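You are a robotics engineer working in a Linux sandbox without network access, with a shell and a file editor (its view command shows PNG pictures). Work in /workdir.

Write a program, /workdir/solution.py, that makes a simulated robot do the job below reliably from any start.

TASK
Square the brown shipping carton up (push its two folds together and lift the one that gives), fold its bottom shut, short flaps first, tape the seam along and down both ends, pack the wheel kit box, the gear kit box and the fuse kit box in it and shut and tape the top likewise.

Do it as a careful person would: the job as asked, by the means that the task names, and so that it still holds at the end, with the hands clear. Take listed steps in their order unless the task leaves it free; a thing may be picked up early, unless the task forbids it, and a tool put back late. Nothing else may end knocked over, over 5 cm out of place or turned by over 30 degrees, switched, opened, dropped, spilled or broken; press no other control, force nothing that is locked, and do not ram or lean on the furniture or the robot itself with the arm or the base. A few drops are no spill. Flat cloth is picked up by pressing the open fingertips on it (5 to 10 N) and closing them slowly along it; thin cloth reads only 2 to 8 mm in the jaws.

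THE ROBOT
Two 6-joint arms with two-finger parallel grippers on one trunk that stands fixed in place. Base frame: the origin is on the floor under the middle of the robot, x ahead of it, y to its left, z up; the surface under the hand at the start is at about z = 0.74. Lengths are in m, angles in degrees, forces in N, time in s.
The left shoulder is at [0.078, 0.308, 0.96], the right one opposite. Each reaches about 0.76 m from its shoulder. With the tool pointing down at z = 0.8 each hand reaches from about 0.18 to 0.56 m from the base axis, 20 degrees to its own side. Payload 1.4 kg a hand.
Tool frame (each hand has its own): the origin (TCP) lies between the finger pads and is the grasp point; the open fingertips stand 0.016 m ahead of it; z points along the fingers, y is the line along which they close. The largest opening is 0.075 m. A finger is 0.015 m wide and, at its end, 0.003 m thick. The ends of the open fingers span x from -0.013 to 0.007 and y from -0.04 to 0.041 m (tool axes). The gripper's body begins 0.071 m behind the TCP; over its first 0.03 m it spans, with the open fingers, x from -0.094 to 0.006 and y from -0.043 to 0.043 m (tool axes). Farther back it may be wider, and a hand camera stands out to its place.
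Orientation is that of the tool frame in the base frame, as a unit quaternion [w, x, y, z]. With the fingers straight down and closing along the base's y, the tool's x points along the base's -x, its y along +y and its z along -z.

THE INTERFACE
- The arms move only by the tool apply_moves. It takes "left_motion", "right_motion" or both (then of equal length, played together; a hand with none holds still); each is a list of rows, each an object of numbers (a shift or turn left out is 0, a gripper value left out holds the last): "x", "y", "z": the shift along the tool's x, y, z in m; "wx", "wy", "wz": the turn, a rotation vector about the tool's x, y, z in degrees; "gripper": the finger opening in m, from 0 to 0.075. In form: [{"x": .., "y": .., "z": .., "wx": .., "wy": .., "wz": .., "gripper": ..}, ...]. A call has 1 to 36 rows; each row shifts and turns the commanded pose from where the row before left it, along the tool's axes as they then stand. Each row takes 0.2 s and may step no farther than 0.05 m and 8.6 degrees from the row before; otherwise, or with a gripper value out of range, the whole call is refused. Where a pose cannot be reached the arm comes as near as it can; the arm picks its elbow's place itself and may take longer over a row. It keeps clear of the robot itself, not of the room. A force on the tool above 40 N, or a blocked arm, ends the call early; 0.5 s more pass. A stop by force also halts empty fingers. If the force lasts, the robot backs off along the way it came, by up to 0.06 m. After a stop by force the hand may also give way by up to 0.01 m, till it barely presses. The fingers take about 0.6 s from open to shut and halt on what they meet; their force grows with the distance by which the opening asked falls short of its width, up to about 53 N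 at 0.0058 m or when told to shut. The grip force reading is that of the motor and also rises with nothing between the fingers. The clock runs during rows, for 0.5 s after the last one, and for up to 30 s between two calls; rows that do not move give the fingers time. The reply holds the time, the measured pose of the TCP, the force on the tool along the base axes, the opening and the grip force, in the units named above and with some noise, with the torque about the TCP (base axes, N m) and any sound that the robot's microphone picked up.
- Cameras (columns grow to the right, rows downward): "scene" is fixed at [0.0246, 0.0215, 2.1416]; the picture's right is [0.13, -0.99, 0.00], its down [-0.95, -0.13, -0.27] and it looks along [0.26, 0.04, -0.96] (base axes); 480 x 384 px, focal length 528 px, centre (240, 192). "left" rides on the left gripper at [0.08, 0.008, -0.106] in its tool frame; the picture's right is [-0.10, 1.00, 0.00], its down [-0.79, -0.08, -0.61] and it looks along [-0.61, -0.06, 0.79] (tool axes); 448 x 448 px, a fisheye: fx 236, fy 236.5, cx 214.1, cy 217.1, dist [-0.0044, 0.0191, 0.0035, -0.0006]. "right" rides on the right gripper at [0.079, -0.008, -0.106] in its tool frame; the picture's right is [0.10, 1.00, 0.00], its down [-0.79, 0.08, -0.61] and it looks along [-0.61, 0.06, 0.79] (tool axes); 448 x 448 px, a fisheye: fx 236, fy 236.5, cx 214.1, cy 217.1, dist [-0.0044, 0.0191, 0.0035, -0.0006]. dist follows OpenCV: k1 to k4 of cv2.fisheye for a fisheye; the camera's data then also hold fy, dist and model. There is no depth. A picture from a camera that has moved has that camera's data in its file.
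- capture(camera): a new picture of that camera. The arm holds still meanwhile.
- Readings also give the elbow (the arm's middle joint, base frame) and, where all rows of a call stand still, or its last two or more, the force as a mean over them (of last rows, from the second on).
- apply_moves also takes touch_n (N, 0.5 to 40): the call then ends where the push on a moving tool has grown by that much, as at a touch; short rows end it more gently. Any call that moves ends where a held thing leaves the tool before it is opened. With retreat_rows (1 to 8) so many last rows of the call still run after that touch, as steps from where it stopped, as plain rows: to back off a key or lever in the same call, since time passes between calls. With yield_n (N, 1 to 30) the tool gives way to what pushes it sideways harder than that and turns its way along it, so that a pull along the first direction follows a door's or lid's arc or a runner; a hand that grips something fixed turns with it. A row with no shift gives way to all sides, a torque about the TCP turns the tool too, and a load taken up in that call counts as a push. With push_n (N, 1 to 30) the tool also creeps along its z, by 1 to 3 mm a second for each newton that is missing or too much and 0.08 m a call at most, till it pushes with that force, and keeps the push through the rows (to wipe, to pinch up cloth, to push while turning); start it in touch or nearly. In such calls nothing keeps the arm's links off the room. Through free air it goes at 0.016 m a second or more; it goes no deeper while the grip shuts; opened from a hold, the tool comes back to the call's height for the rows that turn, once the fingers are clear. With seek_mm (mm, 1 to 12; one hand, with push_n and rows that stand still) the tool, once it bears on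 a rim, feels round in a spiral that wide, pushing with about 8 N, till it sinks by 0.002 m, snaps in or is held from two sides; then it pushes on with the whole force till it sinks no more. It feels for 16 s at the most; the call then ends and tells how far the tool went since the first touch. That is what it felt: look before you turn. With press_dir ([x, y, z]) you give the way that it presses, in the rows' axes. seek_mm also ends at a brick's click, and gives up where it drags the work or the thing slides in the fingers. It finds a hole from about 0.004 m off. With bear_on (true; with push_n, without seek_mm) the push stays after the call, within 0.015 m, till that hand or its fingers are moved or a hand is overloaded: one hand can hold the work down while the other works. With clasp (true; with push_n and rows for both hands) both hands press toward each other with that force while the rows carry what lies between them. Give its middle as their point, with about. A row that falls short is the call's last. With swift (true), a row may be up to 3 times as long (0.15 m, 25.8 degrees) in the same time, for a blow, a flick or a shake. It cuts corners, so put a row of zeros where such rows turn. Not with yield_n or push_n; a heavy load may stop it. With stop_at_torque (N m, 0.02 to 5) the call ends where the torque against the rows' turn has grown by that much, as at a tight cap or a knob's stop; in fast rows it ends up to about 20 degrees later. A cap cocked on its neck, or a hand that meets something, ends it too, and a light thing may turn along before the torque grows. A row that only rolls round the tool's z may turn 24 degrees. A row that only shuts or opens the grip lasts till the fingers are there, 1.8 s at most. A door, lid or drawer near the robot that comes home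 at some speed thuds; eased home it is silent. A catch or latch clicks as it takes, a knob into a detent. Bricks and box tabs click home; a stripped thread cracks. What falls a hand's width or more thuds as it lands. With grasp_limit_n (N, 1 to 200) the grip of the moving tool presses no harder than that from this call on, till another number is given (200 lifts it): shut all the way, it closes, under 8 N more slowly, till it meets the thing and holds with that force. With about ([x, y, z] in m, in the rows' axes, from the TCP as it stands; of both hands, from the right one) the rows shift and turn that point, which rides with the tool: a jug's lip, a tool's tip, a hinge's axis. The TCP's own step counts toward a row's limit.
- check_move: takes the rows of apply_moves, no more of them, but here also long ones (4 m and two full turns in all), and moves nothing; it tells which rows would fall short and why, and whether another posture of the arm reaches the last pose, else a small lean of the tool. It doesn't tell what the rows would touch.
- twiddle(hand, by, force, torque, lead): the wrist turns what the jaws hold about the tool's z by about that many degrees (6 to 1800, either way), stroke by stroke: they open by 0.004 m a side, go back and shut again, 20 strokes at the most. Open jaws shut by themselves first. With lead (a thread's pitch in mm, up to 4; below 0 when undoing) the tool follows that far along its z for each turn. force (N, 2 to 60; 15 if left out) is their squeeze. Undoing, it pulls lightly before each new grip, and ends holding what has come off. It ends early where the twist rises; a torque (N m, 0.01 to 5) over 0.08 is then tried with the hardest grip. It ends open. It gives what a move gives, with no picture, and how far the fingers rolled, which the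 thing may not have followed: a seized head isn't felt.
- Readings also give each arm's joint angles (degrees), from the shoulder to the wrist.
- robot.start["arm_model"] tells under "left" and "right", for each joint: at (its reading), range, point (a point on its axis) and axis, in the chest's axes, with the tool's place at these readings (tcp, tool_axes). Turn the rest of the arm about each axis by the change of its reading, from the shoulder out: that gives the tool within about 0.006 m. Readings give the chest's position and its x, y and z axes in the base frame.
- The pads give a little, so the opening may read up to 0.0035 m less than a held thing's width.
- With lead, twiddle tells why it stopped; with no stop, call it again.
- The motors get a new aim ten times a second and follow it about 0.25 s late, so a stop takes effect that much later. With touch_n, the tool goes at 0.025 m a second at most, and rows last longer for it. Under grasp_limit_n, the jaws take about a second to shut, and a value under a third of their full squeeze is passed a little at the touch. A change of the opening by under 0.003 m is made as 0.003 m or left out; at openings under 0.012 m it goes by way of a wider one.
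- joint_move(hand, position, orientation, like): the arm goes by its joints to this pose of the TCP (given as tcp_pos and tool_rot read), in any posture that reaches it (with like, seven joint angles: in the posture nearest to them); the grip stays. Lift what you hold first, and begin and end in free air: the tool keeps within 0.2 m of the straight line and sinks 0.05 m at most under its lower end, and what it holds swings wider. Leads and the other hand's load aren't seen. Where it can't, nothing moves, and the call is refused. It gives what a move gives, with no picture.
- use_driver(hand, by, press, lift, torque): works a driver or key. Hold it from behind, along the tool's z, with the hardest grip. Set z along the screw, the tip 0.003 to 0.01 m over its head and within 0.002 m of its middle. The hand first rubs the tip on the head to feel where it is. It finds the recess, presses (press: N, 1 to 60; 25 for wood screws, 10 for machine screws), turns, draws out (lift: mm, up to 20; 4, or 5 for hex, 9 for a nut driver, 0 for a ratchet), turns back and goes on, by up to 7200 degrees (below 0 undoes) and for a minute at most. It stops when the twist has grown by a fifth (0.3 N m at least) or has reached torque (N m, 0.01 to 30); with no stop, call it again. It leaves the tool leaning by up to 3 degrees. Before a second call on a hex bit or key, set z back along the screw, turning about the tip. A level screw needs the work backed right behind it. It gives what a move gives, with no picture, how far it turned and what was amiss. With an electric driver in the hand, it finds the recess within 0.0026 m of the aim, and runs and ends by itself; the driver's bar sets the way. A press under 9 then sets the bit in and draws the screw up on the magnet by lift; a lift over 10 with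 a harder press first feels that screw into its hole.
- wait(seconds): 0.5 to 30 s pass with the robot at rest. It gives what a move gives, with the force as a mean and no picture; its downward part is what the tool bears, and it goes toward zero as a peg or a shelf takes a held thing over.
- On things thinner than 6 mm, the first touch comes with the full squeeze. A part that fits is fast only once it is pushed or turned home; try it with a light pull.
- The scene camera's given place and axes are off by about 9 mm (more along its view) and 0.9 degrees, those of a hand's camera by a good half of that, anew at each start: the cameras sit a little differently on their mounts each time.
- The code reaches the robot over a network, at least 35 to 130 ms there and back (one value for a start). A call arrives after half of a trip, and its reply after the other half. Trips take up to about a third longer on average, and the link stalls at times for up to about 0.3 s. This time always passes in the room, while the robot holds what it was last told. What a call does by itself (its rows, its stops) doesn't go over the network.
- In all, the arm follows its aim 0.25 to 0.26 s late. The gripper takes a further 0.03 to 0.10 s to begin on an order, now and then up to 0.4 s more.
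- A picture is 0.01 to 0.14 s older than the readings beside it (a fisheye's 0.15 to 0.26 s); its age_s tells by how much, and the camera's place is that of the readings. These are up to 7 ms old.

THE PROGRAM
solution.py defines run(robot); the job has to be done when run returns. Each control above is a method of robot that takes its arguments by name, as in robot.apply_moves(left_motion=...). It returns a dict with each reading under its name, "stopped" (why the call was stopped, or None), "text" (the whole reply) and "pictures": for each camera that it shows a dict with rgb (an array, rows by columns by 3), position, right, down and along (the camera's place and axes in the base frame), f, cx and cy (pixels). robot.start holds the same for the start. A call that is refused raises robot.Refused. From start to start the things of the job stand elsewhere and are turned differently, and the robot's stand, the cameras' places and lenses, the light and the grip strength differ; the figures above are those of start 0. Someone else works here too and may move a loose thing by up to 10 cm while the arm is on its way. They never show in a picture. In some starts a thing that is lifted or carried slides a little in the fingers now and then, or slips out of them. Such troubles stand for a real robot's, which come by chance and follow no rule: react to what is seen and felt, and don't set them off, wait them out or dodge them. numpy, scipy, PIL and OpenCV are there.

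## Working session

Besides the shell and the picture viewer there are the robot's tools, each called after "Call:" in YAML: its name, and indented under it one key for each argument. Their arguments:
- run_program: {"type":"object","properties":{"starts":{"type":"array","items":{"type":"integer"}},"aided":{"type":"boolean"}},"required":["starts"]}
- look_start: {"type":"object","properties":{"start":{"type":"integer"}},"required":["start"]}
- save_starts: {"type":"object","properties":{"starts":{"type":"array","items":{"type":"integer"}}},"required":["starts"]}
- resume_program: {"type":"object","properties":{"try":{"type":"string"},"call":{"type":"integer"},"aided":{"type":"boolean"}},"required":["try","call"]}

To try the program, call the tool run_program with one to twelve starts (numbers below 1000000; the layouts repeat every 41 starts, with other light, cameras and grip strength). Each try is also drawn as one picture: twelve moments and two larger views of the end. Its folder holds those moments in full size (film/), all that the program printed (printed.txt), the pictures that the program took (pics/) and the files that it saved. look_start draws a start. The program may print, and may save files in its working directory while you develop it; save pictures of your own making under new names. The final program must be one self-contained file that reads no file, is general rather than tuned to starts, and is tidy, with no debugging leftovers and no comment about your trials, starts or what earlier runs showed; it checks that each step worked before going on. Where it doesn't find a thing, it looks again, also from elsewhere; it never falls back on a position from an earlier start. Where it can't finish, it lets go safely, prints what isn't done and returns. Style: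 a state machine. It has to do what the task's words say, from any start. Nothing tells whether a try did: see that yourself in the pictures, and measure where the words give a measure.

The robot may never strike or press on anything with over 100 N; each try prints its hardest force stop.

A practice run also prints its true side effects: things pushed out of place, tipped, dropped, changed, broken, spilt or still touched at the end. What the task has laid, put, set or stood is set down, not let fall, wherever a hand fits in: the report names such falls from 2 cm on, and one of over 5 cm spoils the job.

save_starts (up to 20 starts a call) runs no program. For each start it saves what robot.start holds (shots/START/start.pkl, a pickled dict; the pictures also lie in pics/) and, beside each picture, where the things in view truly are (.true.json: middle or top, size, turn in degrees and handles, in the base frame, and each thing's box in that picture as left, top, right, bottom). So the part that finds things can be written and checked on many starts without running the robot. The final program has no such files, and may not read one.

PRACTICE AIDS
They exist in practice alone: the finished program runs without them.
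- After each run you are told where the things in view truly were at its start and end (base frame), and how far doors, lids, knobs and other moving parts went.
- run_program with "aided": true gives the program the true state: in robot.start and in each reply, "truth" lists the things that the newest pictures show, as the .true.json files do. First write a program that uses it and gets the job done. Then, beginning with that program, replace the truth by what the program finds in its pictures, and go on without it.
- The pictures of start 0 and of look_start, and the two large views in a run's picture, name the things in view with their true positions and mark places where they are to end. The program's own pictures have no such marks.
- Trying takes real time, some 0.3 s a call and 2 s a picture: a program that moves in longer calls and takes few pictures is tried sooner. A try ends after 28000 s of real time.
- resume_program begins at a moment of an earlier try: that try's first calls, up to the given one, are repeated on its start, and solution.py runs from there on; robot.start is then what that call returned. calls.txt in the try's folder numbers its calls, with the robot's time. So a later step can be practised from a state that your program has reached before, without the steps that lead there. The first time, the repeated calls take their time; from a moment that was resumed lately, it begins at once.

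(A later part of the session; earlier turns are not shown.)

```bash
cd /workdir && cat src/d_things.py && cat src/e_skills.py
```

```text
# ---------------------------------------------------------------- the things

TABLE = 0.736  # its height as the calibrated arms measure it


def ring(corners):
    return np.stack([corners, np.roll(corners, -1, 0)], 1)


def rectangle(length, width, z):
    return np.array([(a * length / 2, b * width / 2, z) for a, b in ((1, 1), (1, -1), (-1, -1), (-1, 1))])


def circle(x, y, z, radius):
    return ring(np.array([(x, y, z) + radius * heading(a) for a in range(0, 360, 15)]))


def dotted(lines, spacing):
    """Points along the lines, and the lines' directions there."""
    counts = np.maximum(np.round(np.linalg.norm(lines[:, 1] - lines[:, 0], axis=1) / spacing).astype(int), 1)
    share = np.concatenate([(np.arange(n) + 0.5) / n for n in counts])[:, None]
    start, end = np.repeat(lines, counts, 0).transpose(1, 0, 2)
    return start + share * (end - start), unit(end - start)


def hidden(points, eye, panels):
    """Which of the points lie behind one of the panels (four corners each) as seen from the eye."""
    corner, a, b = panels[:, 0], panels[:, 1] - panels[:, 0], panels[:, 3] - panels[:, 0]
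    axes = np.linalg.inv(np.stack([a, b, unit(np.cross(a, b))], -1))
    near, far = np.einsum('mij,mj->mi', axes, eye - corner), np.einsum('mij,nmj->nmi', axes, points[:, None] - corner)
    crossed = (near[:, 2] * far[..., 2] < 0) & (np.abs(far[..., 2]) > 0.002)
    hit = near + (far - near) * (near[:, 2] / (near[:, 2] - far[..., 2] + 1e-12))[..., None]
    return (crossed & (np.abs(hit[..., :2] - 0.5) < 0.5).all(-1)).any(1)


def peaks(scores, apart, count):
    tops = np.argwhere(scores == ndimage.maximum_filter(scores, apart))
    return tops[np.argsort(-scores[tuple(tops.T)])[:count]]


class Thing:
    """Something with a pose, edges (lines) that pictures show and faces (panels) that hide them, in its own axes.

    screens are other things' faces that may hide it.
    support tells how well the last pictures bore it out in all, and fit for each spot; it is seen from a fit of `sure` on.
    """
    spacing, period, sure, screens = 0.006, 360, 0.22, np.zeros((0, 4, 3))

    def __init__(self, pose):
        self.pose, self.support, self.fit = pose, 0.0, 0.0

    def but(self, **changes):
        other = copy.copy(self)
        vars(other).update(changes)
        return other

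    def moved(self, by, turn=0.0):
        return self.but(pose=Pose(self.pose.p + by, rot(Z, turn) @ self.pose.R))

    @property
    def yaw(self):
        return azimuth(self.pose.R[:, 0])

    def panels(self):
        return np.zeros((0, 4, 3))

    def unhidden(self, points, view):
        return ~hidden(points, view.pose.p, np.vstack([self.pose.at(self.panels()), self.screens]))

    def seen(self, view):
        """The points of its edges that face the camera, and their directions."""
        points, directions = dotted(self.pose.at(self.lines()), self.spacing)
        free = self.unhidden(points, view)
        return points[free], directions[free]

    def evidence(self, views, rough=False):
        """The support that the pictures give its edges, and how much of them they show; no spot counts twice."""
        total = np.zeros(2)
        for view in views:
            points, directions = self.seen(view)
            at, way, _ = view.crossing(points, directions)
            weight = view.shows(points) / np.exp(-cdist(at.T, at.T, 'sqeuclidean') / 18).sum(1)
            total += weight @ view.sample(way, at, rough), weight.sum()
        return total

    def rated(self, views):
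        support, shown = self.evidence(views)
        support *= self.likeness(views)
        return self.but(support=support, fit=support / max(shown, 20))

    def likeness(self, views):
        return 1.0

    def nearby(self, views, step, shifts, turn, turns, rough=True, count=1):
        """Itself at the best peaks in a grid of places and turns around where it is."""
        offsets, angles = np.arange(-shifts, shifts + 1) * step, np.arange(-turns, turns + 1) * turn
        grid = np.stack(np.meshgrid(offsets, offsets, 0, indexing='ij'), -1)
        scores = np.zeros((len(angles), len(offsets), len(offsets)))
        for view in views:
            points, directions = self.seen(view)
            for layer, R in zip(scores, (rot(Z, angle) for angle in angles)):
                layer += view.support(self.pose.p + (points - self.pose.p) @ R.T, directions @ R.T, grid, rough).sum(-1)
        return [self.moved(grid[i, j, 0], angles[k]) for k, i, j in peaks(scores, 5, count)]

    def snapped(self, views, reach, swing):
        """Itself, moved on the table to where its edges lie on those of the pictures."""
        turn = math.degrees(0.004 / np.linalg.norm(self.lines()[..., :2], axis=-1).max())
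        [thing] = self.nearby(views, 0.004, round(reach / 0.004), turn, round(swing / turn))
        [thing] = thing.nearby(views, 0.0015, 3, turn / 3, 3, False)
        return thing.nearby(views, 0.0005, 2, turn / 9, 2, False)[0].rated(views)

    def candidates(self, views, count):
        """The places on the table that its level edges fit best."""
        cell = 0.004
        cells = np.stack(np.meshgrid(np.arange(0.15, 0.8, cell), np.arange(-0.85, 0.45, cell), [0], indexing='ij'), -1)
        cells = cells[:, :, 0]
        ways = np.array([heading(way * 180 / WAYS) for way in range(WAYS)])[:, None]

        @functools.cache
        def plan(z):
            total, count = np.zeros((WAYS,) + cells.shape[:2], np.float32), 1
            for view in views:
                shown = view.shows(cells + z * Z) & (np.linalg.norm(cells + z * Z - view.pose.p, axis=-1) < 0.55)
                total[:, shown] += view.support(cells[shown] + z * Z, ways, rough=True)
                count = count + shown
            return np.pad(total / count, [(0, 0), (64, 64), (64, 64)]).astype(np.float32)

        points, directions = dotted(self.pose.at(self.outline()), 1.5 * self.spacing)
        angles = np.arange(0, self.period, math.degrees(0.006 / np.linalg.norm((points - self.pose.p)[:, :2], axis=1).max()))
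        scores = np.zeros((len(angles),) + cells.shape[:2], np.float32)
        for score, angle in zip(scores, angles):
            spots = 64 + np.round((points - self.pose.p) @ rot(Z, angle).T / cell).astype(int)
            for (i, j, _), z, direction in zip(spots, np.round(points[:, 2] / 0.003) * 0.003, directions):
                way = round((azimuth(direction) + angle) * WAYS / 180) % WAYS
                score += plan(z)[way, i:i + score.shape[0], j:j + score.shape[1]]
        return [self.moved((cells[i, j] - self.pose.p) * [1, 1, 0], angles[k]) for k, i, j in peaks(scores, 7, count)]

    def outline(self):
        return self.lines()

    def found(self, views):
        return best(thing.snapped(views, 0.004, 3) for thing in self.candidates(views, 5))

    def refined(self, views):
        return self.snapped(views, 0.024, 10)

    def checked(self, views):
        return self.snapped(views, 0.008, 4)

    def near(self, other, distance, turn):
        return (np.linalg.norm((self.pose.p - other.pose.p)[:2]) < distance
                and abs(wrap(self.yaw - other.yaw, self.period)) < turn)


def best(things):
    return max(things, key=lambda thing: thing.support)


class Kit(Thing):
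    """A small box with a white label on its top; its pose is that of its foot, its seat its place in the row on the mat."""
    spacing, period, squeeze, weight, rise, CENTRE = 0.005, 180, 22, 1.0, 0.15, (0, 0, 0)

    def __init__(self, name, size, hue, seat):
        super().__init__(Pose([0, 0, TABLE + 0.008], np.eye(3)))
        self.name, self.size, self.width, self.hue, self.seat = name, size, size[1], hue, seat * X

    def outline(self):
        length, width, height = self.size
        return np.vstack([ring(rectangle(length - rim, width - rim, height)) for rim in (0, 0.009)])

    def lines(self):
        top, foot = rectangle(*self.size), rectangle(*self.size[:2], 0)
        return np.vstack([self.outline(), ring(foot), np.stack([foot, top], 1)])

    def panels(self):
        top, foot = ring(rectangle(*self.size)), ring(rectangle(*self.size[:2], 0))
        return np.vstack([np.hstack([top, foot[:, ::-1]]), top[None, :, 0]])

    def headed(self, yaw):
        """The same box, with that of its ends in front which is nearer to this direction."""
        return self.moved(0, 180) if abs(wrap(self.yaw - yaw)) > 90 else self

    def checked(self, views):
        """From close by, a small error in height shows as one in size, so the height is let vary for the fit."""
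        fits = (self.moved(rise * Z).snapped(views, 0.008, 4) for rise in np.arange(-0.015, 0.004, 0.003))
        seen = max(fits, key=lambda kit: kit.fit)
        return seen.moved((self.pose.p - seen.pose.p) * Z)

    def likeness(self, views):
        """Grows with the share of its top's rim that has its colour, in the light that its white label shows."""
        length, width, height = self.size
        rim, label = (dotted(self.pose.at(ring(rectangle(length - inset, width - inset, height))), self.spacing)[0]
                      for inset in (0.004, 0.02))
        tints = [np.zeros((1, 3))]
        for view in views:
            colours, whites = (view.colours(spots[view.shows(spots) & self.unhidden(spots, view)]) for spots in (rim, label))
            if len(whites):
                tints.append(colours / (np.percentile(whites, 85, 0) + 1))
        hue, saturation, _ = cv2.cvtColor(np.vstack(tints)[None].astype(np.float32), cv2.COLOR_RGB2HSV)[0].T
        return 0.2 + np.mean((np.abs(wrap(hue - self.hue)) < 30) & (saturation > 0.25))


class Gun(Thing):
    """The tape gun on its side: x runs from the handle to the nose, and the origin is at the handle's height."""
    ROLL, ROLLER, GRIP, CENTRE = (0.037, 0.01, 0.02), (0.14, -0.0505, 0), (-0.05, -0.017, 0), (0.015, 0, 0)
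    name, sure, width, squeeze, weight, rise = 'tape gun', 0.28, 0.023, 200, 4.3, 0.075

    def __init__(self):
        super().__init__(Pose([0, 0, TABLE + 0.029], np.eye(3)))

    def lines(self):
        handle = ring(rectangle(0.129, 0.02, 0.012)) + (-0.0875, -0.017, 0)
        return np.vstack([handle] + [circle(*self.ROLL, radius) for radius in (0.054, 0.037)])


class Carton(Thing):
    """A tube of four walls with a flap at either end of each: x runs along it, z to its bottom end.

    spread is the angle between the front and the left wall (90 when square); flaps[end][wall] are the flaps' angles
    inward, for the ends (bottom, top) and the walls (left, back, right, front); tapes is the number of taped ends.
    """
    name, spacing = 'carton', 0.008
    LENGTH, WIDTH, FLAP, CARD = 0.22, 0.15, 0.075, 0.003
    HINGE = (0.047, 0.051, 0.047, 0.051)
    LEEWAY, WEIGHTS = np.array([15, 15, 4, 6, 4, 12, 12, 12, 12]), np.array([3, 3, 8, 3, 5, 2, 2, 2, 2])

    def __init__(self):
        super().__init__(Pose([0, 0, TABLE + 0.0065], np.column_stack([Y, -Z, -X])))
        self.spread, self.flaps, self.tapes = 2.0, np.zeros((2, 4)), 0

    def base(self, wall):
        """The middle of a wall, the direction along it and its outward normal, in the carton's axes."""
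        across, along = self.WIDTH / 2 * heading(self.spread), self.LENGTH / 2 * X
        corners = [along + across, along - across, -along - across, -along + across]
        a, b = corners[wall], corners[(wall + 1) % 4]
        normal = np.cross(Z, unit(b - a))
        return (a + b) / 2 + self.CARD / 2 * normal, (b - a) / 2, normal

    def wall(self, wall):
        middle, half, _ = self.base(wall)
        rise = self.HINGE[wall] * Z
        return middle + np.array([-half - rise, half - rise, half + rise, -half + rise])

    def flap(self, end, wall):
        middle, half, normal = self.base(wall)
        out, angle = (1 - 2 * end) * Z, self.flaps[end, wall]
        half, leaf = half - self.CARD * unit(half), self.FLAP * (cos(angle) * out - sin(angle) * normal)
        return middle + self.HINGE[wall] * out + np.array([-half, half, half + leaf, -half + leaf])

    def panels(self):
        return np.array([self.wall(w) for w in range(4)] + [self.flap(e, w) for e in range(2) for w in range(4)])

    def lines(self):
        if self.spread < 10:
            return self.outline()
        panels = self.panels()
        long = panels[5:5 + 4 * self.tapes:2]
        return np.vstack([panels[:4, 1:3], 0.3 * long[:, :2] + 0.7 * long[:, :1:-1]] + [ring(flap) for flap in panels[4:]])

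    def outline(self):
        """Of the flat carton: the upper layer."""
        return np.vstack([self.wall(0)[None, 1:3]] + [ring(self.flap(e, w)) for e in range(2) for w in range(2)])

    @property
    def site(self):
        """Level axes at its centre, with y along it to the robot's left."""
        return Pose(self.pose.p, rot(Z, wrap(self.yaw - 90, 180)))

    @property
    def foot(self):
        """The same axes on the table, under the middle of the front wall."""
        return Pose(self.pose.at(self.base(3)[0]) * [1, 1, 0] + TABLE * Z, self.site.R)

    @property
    def turns(self):
        """Quarter turns from lying on the front wall: 1 is bottom up, 3 upright."""
        return round(math.atan2(self.pose.R[2, 2], -self.pose.R[2, 1]) / (math.pi / 2)) % 4

    def upper(self, side):
        """The index of the upper flap on that side (a direction in the axes of its site)."""
        return self.turns // 2, int(np.argmax([self.pose.R @ self.base(w)[2] @ self.site.R @ side for w in range(4)]))

    def bends(self, *sides):
        return [self.flaps[self.upper(side)] for side in sides]

    def folded(self, angle, *indices):
        flaps = self.flaps.copy()
        for index in indices:
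            flaps[index] = angle
        return self.but(flaps=flaps)

    def sealed(self, ends):
        return self.folded(90, slice(ends)).but(tapes=ends)

    def opened(self, spread):
        """Itself at another spread, with the front wall where it is."""
        other = self.but(spread=spread)
        return other.moved(self.pose.R @ (self.base(3)[0] - other.base(3)[0]))

    def placed(self, place, yaw):
        return self.moved(np.r_[np.asarray(place)[:2] - self.pose.p[:2], 0], wrap(yaw - self.yaw, 180))

    def tipped(self, degrees):
        """Itself, turned about its length so that the side toward the robot rises."""
        return self.but(pose=Pose(self.pose.p, rot(self.site.R[:, 1], degrees) @ self.pose.R)).rested()

    def rested(self):
        """Itself, lifted or lowered to touch the table."""
        return self.moved((TABLE + self.CARD / 2 - self.pose.at(self.panels())[..., 2].min()) * Z)

    def varied(self, change):
        """Itself, changed in place (three values, mm), direction, spread and upper flaps (degrees)."""
        other = self.moved(change[:3] / 1000, change[3])
        if self.spread < 10:
            return other
        flaps = self.flaps.copy()
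        flaps[self.turns // 2] += change[5:] * (self.turns % 2)
        other = other.but(spread=np.clip(self.spread + change[4], 12, 135), flaps=flaps)
< truncated lines 322-506 >
...ey(left=block(48, 0, 0.04).free().shifted(0.03 * Z)),
             foot.key(left=block(35, 0, 0.14).free().shifted(0.16 * Z)))
    rig.move(*(foot.key(right=fork(a)) for a in np.linspace(110, most, 5)), step=0.01)
    rig.wait(hold)
    rig.move(*(foot.key(right=fork(a, k)) for a, k in zip(np.linspace(most, 85, 7), np.linspace(0.7, 0, 7))), step=0.012)
    rig.move(foot.key(right=fork(85, 0).shifted((0, -0.03, 0.05))))
    return carton.opened(90)


def clasp(site, point, pitch, gap=0.0, force=0.0, lean=38):
    """The closed fingertips of both hands against the end walls, on either side of the point."""
    return site.key(**{hand: touch(point + side * (0.116 + gap) * Y, down(0, pitch, -lean * side), (-0.003, 0, 0.016),
                                   side * force * Y) for hand, side in SIDE.items()})


def tumble(rig, carton, place):
    """Lift the carton by its end walls, off its centre, so that it swings by a quarter turn, and set it down."""
    pivot = np.array([(-0.03, 0, 0), (-0.04, 0, -0.008), (-0.032, 0, 0)][carton.turns])
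    after, site = carton.tipped(90).placed(place, 90), carton.site
    top = max(carton.tipped(a).pose.p[2] + (rot(Y, a) @ pivot)[2] for a in range(0, 91, 10)) + 0.012
    end = rot(Y, 90) @ pivot

    def aloft(t, height, pitch):
        between = site.toward(after.site, t)
        return clasp(between, (pivot + t * (end - pivot)) * [1, 1, 0] + (height - between.p[2]) * Z, pitch, force=5.5)

    low = site.at(pivot)[2]
    last = next((pitch for pitch in range(-15, 24, 3) if reachable(aloft(1, top, pitch), clasp(after.site, end, pitch))), 24)
    first = min(last + 70, 62)
    rig.move(raised(clasp(site, pivot, first, 0.04), 0.1), grip=SHUT, **TRAVEL)
    rig.move(clasp(site, pivot, first, 0.02))
    rig.move(clasp(site, pivot, first), aloft(0, low, first), step=0.008)
    rig.move(*(aloft(t, low + rise * (top - low), first + roll * (last - first))
               for t, rise, roll in ((0.1, 0.4, 0.15), (0.5, 0.8, 0.45), (0.9, 1, 0.8), (1, 1, 1))), step=0.012, turn=4, rest=4)
    rig.move(clasp(after.site, end - 0.004 * Z, last, force=5.5), clasp(after.site, end, last, 0.003), step=0.006)
    rig.move(clasp(after.site, end, last + 10, 0.025), raised(clasp(after.site, end, 20, 0.05), 0.1), step=0.015)
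    return after


def shift(rig, carton, place, yaw):
    """Take the standing carton by its end walls and slide it to the place and the direction."""
    after = carton.placed(place, yaw)
    sites = [carton.site.toward(after.site, t) for t in np.linspace(0, 1, 5)]
    point, lean = (-0.035 * X, 26) if min(carton.bends(Y, -Y)) > 70 else (0 * X, 38)

    def ease(hand, pitch):
        return min(15, *(inverse(hand, clasp(site, point, pitch, 0.02, 0, lean)[hand])[1] for site in sites))

    pitches = {hand: max(range(10, 71, 5), key=functools.partial(ease, hand)) for hand in HANDS}

    def hands(site, gap=0.0, force=0.0):
        return {hand: clasp(site, point, pitch, gap, force, lean)[hand] for hand, pitch in pitches.items()}

    rig.move(raised(hands(sites[0], 0.035), 0.13), grip=SHUT, **TRAVEL)
    rig.move(hands(sites[0], 0.02))
    rig.move(hands(sites[0]), *(hands(site, force=6) for site in sites), hands(sites[-1], 0.02), step=0.008, turn=3)
    rig.move(raised(hands(sites[-1], 0.035), 0.13))
    return after


# ---------------------------------------------------------------- folding the flaps


def facing(side, angle):
    """The directions along and across a flap on that side, at that angle."""
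    return cos(angle) * Z - sin(angle) * side, sin(angle) * Z + cos(angle) * side


def on_flap(site, hand, side, angle, radius, lean, gap=0.0, push=0.0, press=0.0):
    """The shut fingertips on the outside of the flap on that side (at a radius below zero: on its wall), pushing
    across it and pressing toward its hinge. At a lean of 40 the fingers' edge stands upright."""
    along, across = facing(side, angle)
    hinge = 0.111 * side + 0.047 * Z if side[1] else 0.077 * side + (0, 0.045, 0.051)
    point, force = hinge + radius * along + (0.002 + gap) * across, push * across + press * along
    if side[0] > 0:
        return site.key(left=touch(point + 0.003 * across, rot(Y, 1.7 * lean - 25) @ down(-90, 42), force=force))
    corner = (np.interp(angle, [60, 130], [-0.008, 0.007]), 0, 0.016)
    tools = (rot(Y, -tilt) @ down(azimuth(-side), lean) for tilt in range(4, 41, 3))
    goals = [site @ touch(point, tool, corner, force) for tool in tools]
    return {hand: next((goal for goal in goals if reachable({hand: goal}, margin=6)), goals[-1])}


def crease(rig, carton, side, hold):
    """Fold a flap down level while the other hand backs the wall opposite, and let it spring back halfway.

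    The fingers' slanting edge pushes it from above, because the open tube collapses when squeezed from end to end.
    """
    hand, other = HANDS if side.sum() > 0 else HANDS[::-1]
    flap = functools.partial(on_flap, carton.site, hand, side)
    brace = functools.partial(on_flap, carton.site, other, -side, 0, -0.012, 43 if side[1] else 35)
    rig.move(raised(flap(0, 0.056, 0, 0.025), 0.05) | raised(brace(0.03), 0.1), grip=SHUT, **TRAVEL)
    rig.move(flap(0, 0.06, 0, 0.025) | brace(0.01), step=0.02)
    angle, more = 10, 0.0
    for _ in range(14):
        push = (1 if side[1] else 1.45) * (np.interp(angle, [0, 30, 45], [2, 4.5, 6.5]) + np.clip(more, -2, 5))
        radius, lean, gap, press = (np.interp(angle, [20, 40], [0.056, 0.062]), np.interp(angle, [44, 88], [0, 20]),
                                    0.022 * max(sin(36 - angle), 0), np.interp(angle, [25, 40], [3, 0]))
        rig.move(flap(angle, radius, lean, gap, push, press) | brace(0, max(push * cos(angle) - 2, 1)), step=0.008)
        lag = (rig.pose(hand).at(TIP) - rig.goal(hand).at(TIP)) @ carton.site.R @ facing(side, angle)[1]
        if angle == 90:
            break
        angle, more = min(angle + np.clip(11 - 900 * lag, -5, 16), 90), more + 250 * lag
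    rig.wait(hold)
    rig.move(flap(50, 0.062, 20) | brace(0.01), easy(flap(15, 0.11, 30)) | raised(brace(0.03), 0.1), step=0.02)
    return carton.folded(50, carton.upper(side))


def overfold(rig, carton, hold):
    """Bend both short flaps deep into the carton, so that they spring back no farther than to level."""
    def both(*stroke):
        return on_flap(carton.site, 'left', Y, *stroke) | on_flap(carton.site, 'right', -Y, *stroke)

    rig.move(both(10, 0.11, 35), grip=SHUT, **TRAVEL)
    rig.move(both(25, 0.062, 35), both(55, 0.06, 35, 0, 1.5), both(90, 0.058, 35, 0, 4.5), both(115, 0.055, 30, 0, 5),
             both(135, 0.052, 24, 0, 5.5), both(148, 0.05, 20, 0, 6), step=0.01)
    rig.wait(hold)
    rig.move(both(125, 0.052, 27), both(90, 0.058, 35), both(45, 0.062, 35), both(10, 0.11, 35), step=0.015)
    return carton.folded(90, carton.upper(Y), carton.upper(-Y))


def straddle(site, up, force=0.0):
    """The left fingertips over the two long flaps, one on each."""
    return site.key(left=touch((0, 0.045, 0.051 + up), down(-90, 42), (0, 0, 0.014), force * Z))


def hold_shut(rig, carton):
    rig.move(straddle(carton.site, 0.09), grip={'left': 0.07}, **TRAVEL)
    rig.move(straddle(carton.site, 0.06), straddle(carton.site, 0.03, 3), straddle(carton.site, 0.012, 10), step=0.01)
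    rig.move(straddle(carton.site, 0.004, 13.5), grip={'left': 0.052}, rest=2)
    return carton.folded(90, carton.upper(X), carton.upper(-X))


# ---------------------------------------------------------------- picking up and setting down


def carried(thing, grasp, up=0.0):
    """The goal of the tool that holds the thing that far above its pose."""
    pose = thing.pose.shifted(up * Z)
    return (pose @ grasp).loaded(pose.at(thing.CENTRE), -thing.weight * Z)


def take(rig, hand, thing, grasp):
    """Look at the thing once more from just above it, and grasp it."""
    rig.move(raised({hand: thing.pose @ grasp}, thing.rise), grip={hand: 0.075}, **TRAVEL)
    rig.move(raised({hand: thing.pose @ grasp}, 0.06), rest=SETTLE)
    thing = thing.checked([rig.view(hand)])
    if thing.fit < thing.sure:
        raise Trouble('the %s is no longer where it was' % thing.name)
    rig.move(raised({hand: thing.pose @ grasp}, 0.035), {hand: thing.pose @ grasp}, step=0.012, rest=2)
    width, held = rig.grip(hand, 0.0, thing.squeeze), thing.checked([rig.view(hand)])
    if abs(width - thing.width) > 0.006:
        rig.grip(hand, 0.075)
        raise Trouble('the fingers missed the ' + thing.name)
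    rig.held = hand, thing, grasp
    return thing


def put(rig, thing, rise, opening=0.075):
    """Set the held thing down in that pose, let go and rise."""
    hand, _, grasp = rig.held
    rig.move({hand: carried(thing, grasp, 0.01)}, step=0.015)
    rig.move({hand: (thing.pose @ grasp).loaded(thing.pose.p, 1.5 * Z)}, step=0.005, rest=2)
    if abs(rig.width(hand) - thing.width) > 0.008:
        raise Trouble('the %s has slipped from the fingers' % thing.name)
    if rig.pose(hand).p[2] > rig.goal(hand).p[2] + 0.024:
        raise Trouble('something is in the way of the ' + thing.name)
    rig.grip(hand, opening)
    rig.held = None
    rig.move(raised({hand: thing.pose @ grasp}, 0.035), step=0.012)
    rig.move(raised({hand: thing.pose @ grasp}, rise))
    return thing


def withdraw(rig):
    """Draw the low hands back along their fingers and up, and make sure of both arms' commands."""
    for hand in HANDS:
        goal = rig.goal(hand)
        if goal.p[2] < 1.0:
            back = eased(hand, goal.free().shifted(-0.04 * goal.R[:, 2]))
            rig.move({hand: back}, raised({hand: back}, np.clip(0.98 - back.p[2], 0.01, 0.12)), step=0.015)
        rig.regain(hand)


# ---------------------------------------------------------------- the tape gun

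TAPING_GRASP = Pose(Gun.GRIP, down(180, -20))


def handy(gun, wall, margin):
    """Whether the right hand can take the gun for taping where it lies, with its wrist motor clear of the wall."""
    goal = gun.pose @ TAPING_GRASP
    points, axes, _ = links('right', inverse('right', goal)[0])
    return (reachable({'right': goal}, {'right': goal.shifted(0.04 * Z)}, margin=margin)
            and (points[4] - 0.075 * axes[4])[1] > wall + 0.036 + 0.003 * margin)


def handy_place(gun, place, wall):
    """The gun, turned and moved toward the place no more than it takes to be handy."""
    way = np.r_[place - gun.pose.p[:2], 0]
    for share, turn in itertools.product(np.linspace(0, 1, 5), range(0, 80 - round(gun.yaw), 5)):
        if handy(gun.moved(share * way, turn), wall, 9):
            return gun.moved(share * way, turn)
    raise Trouble('the tape gun cannot be taken')


def turning_grasp(gun, after):
    grasps = [Pose(Gun.GRIP, down(0, pitch)) for pitch in range(10, 51, 5)]
    return next((g for g in grasps if reachable(*({'right': carried(at, g, 0.012)} for at in (gun, after)), margin=8)), grasps[-1])


def rolling(site, along, up, slope, out=0.0, lift=0.0):
    """The gun on the seam, with the roller at that place, the handle at that slope, and a force on the roller."""
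    R = rot(X, slope) @ np.column_stack([-Y, Z, -X])
    roller = np.array([0, along, up])
    goal = carried(Gun().but(pose=Pose(roller - R @ Gun.ROLLER, R)), TAPING_GRASP)
    return site.key(right=goal.loaded(roller, np.array([0, out, lift])))


def tape(rig, carton):
    """Roll the tape up the far end, along the seam and down the near end, and cut it there."""
    site, end, top = carton.site, 0.123, 0.065
    rig.heard.clear()
    roll, press = functools.partial(rolling, site), functools.partial(on_flap, site @ Pose(0.04 * Y, np.eye(3)), 'left', X, 90)
    rig.move(easy(roll(-0.18, 0.15, 90)), arc=True, step=0.04, turn=6)
    rig.move(roll(-end - 0.03, 0.07, 100), roll(-end - 0.025, 0.005, 100), step=0.015, rest=1)
    rig.move(roll(-end, 0.005, 100), roll(-end, 0.005, 100, -6), roll(-end, 0.05, 100, -6), roll(-end, 0.062, 100, -3),
             roll(-0.11, 0.07, 98), step=0.005, turn=4)
    if not rig.heard['rip']:
        raise Trouble('the tape has not taken on the end wall')
    rig.move(roll(-0.094, 0.07, 95), roll(-0.092, top, 95, -1, 6), roll(-0.08, top, 90, -1, 8), roll(-0.04, top, 76, 0, 8),
             step=0.005, turn=4)
    rig.move(straddle(site, 0.03))
    rig.move(press(-0.03, 35, 0.035), grip={'left': 0.0})
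    rig.move(press(0.012, 35, 0.015), press(0.012, 35, -0.002, 16), step=0.012)
    rig.move(roll(0, top, 55, 0, 8), roll(0.04, top, 38, 0, 8), roll(0.08, top, 28, 0, 8), step=0.008, turn=4)
    rig.move(roll(0.115, top, 25, 0, 7), roll(0.125, top, 25, 0, 3), roll(0.132, 0.06, 25), roll(0.13, 0.035, 28),
             roll(end, 0.035, 28, 6), roll(end, -0.008, 34, 6), step=0.005, turn=4)
    for slope in range(40, 65, 4):
        if not rig.heard['snap']:
            rig.move(roll(end, -0.008, slope, 5), step=0.005, turn=4)
    rig.move(roll(end + 0.035, -0.005, 45), step=0.008)
    rig.move(press(0.012, 35, 0.04))
    rig.move({'left': PARK['left']}, **TRAVEL)
    rig.move(roll(end + 0.04, 0.12, 55), roll(-0.1, 0.12, 75), easy(roll(-0.18, 0.15, 90)))


# ---------------------------------------------------------------- the kit boxes


def grasp_of(kit, along=0.0, pitch=0.0, lean=0.0):
    """The tool's pose in the kit's own axes: across its width, with the higher fingertip well below its top."""
    return touch((along, 0, max(kit.size[2] - 0.018 - 0.03 * sin(lean), 0.03 * sin(lean))), down(0, pitch, lean))


def hand_over(rig, kit, carton, place):
    """The left hand sets the kit down where the right one reaches it."""
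    kit = kit.headed(-90)
    after = kit.but(pose=Pose((*place, TABLE), rot(Z, -90)))
    beside = kit.but(pose=Pose((kit.pose.p[0], min(kit.pose.p[1], place[1] + 0.1), kit.pose.p[2]), after.pose.R))
    room = max(carton.site.local(kit.pose.p)[1] - 0.13, 0.02)
    pitches = [pitch for pitch in range(8, 57, 8) if 0.094 * cos(pitch) - 0.071 * sin(pitch) < room][:2]
    grasps = (grasp_of(kit, 0, pitch, lean) for lean in range(0, 37, 3) for pitch in pitches)
    grasp = next((g for g in grasps if reachable(*({'left': carried(at, g, 0.015)} for at in (kit, beside)))), None)
    if grasp is None:
        raise Trouble('the %s is out of reach' % kit.name)
    kit = take(rig, 'left', kit, grasp)
    rig.move(*({'left': carried(at, grasp, up)} for at, up in ((kit, 0.012), (beside, 0.012), (after, 0.02))), step=0.02)
    return put(rig, after, 0.15)


def stow(rig, kit, carton, berth):
    """The right hand sets the kit on the carton's floor."""
    across, along, tilt, off, pitch = berth
    after = kit.but(pose=carton.site @ Pose((across, along, -0.047), rot(Y, -tilt) @ rot(Z, 90)))
    grasp = grasp_of(kit, off, pitch)
    kit = take(rig, 'right', kit.headed(90), grasp)
    rig.move(*({'right': eased('right', carried(at, grasp, 0.235))} for at in (kit, after)))
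    rig.move({'right': carried(after, grasp, 0.14)}, step=0.015)
    return put(rig, after, 0.18, kit.width + 0.006)
```

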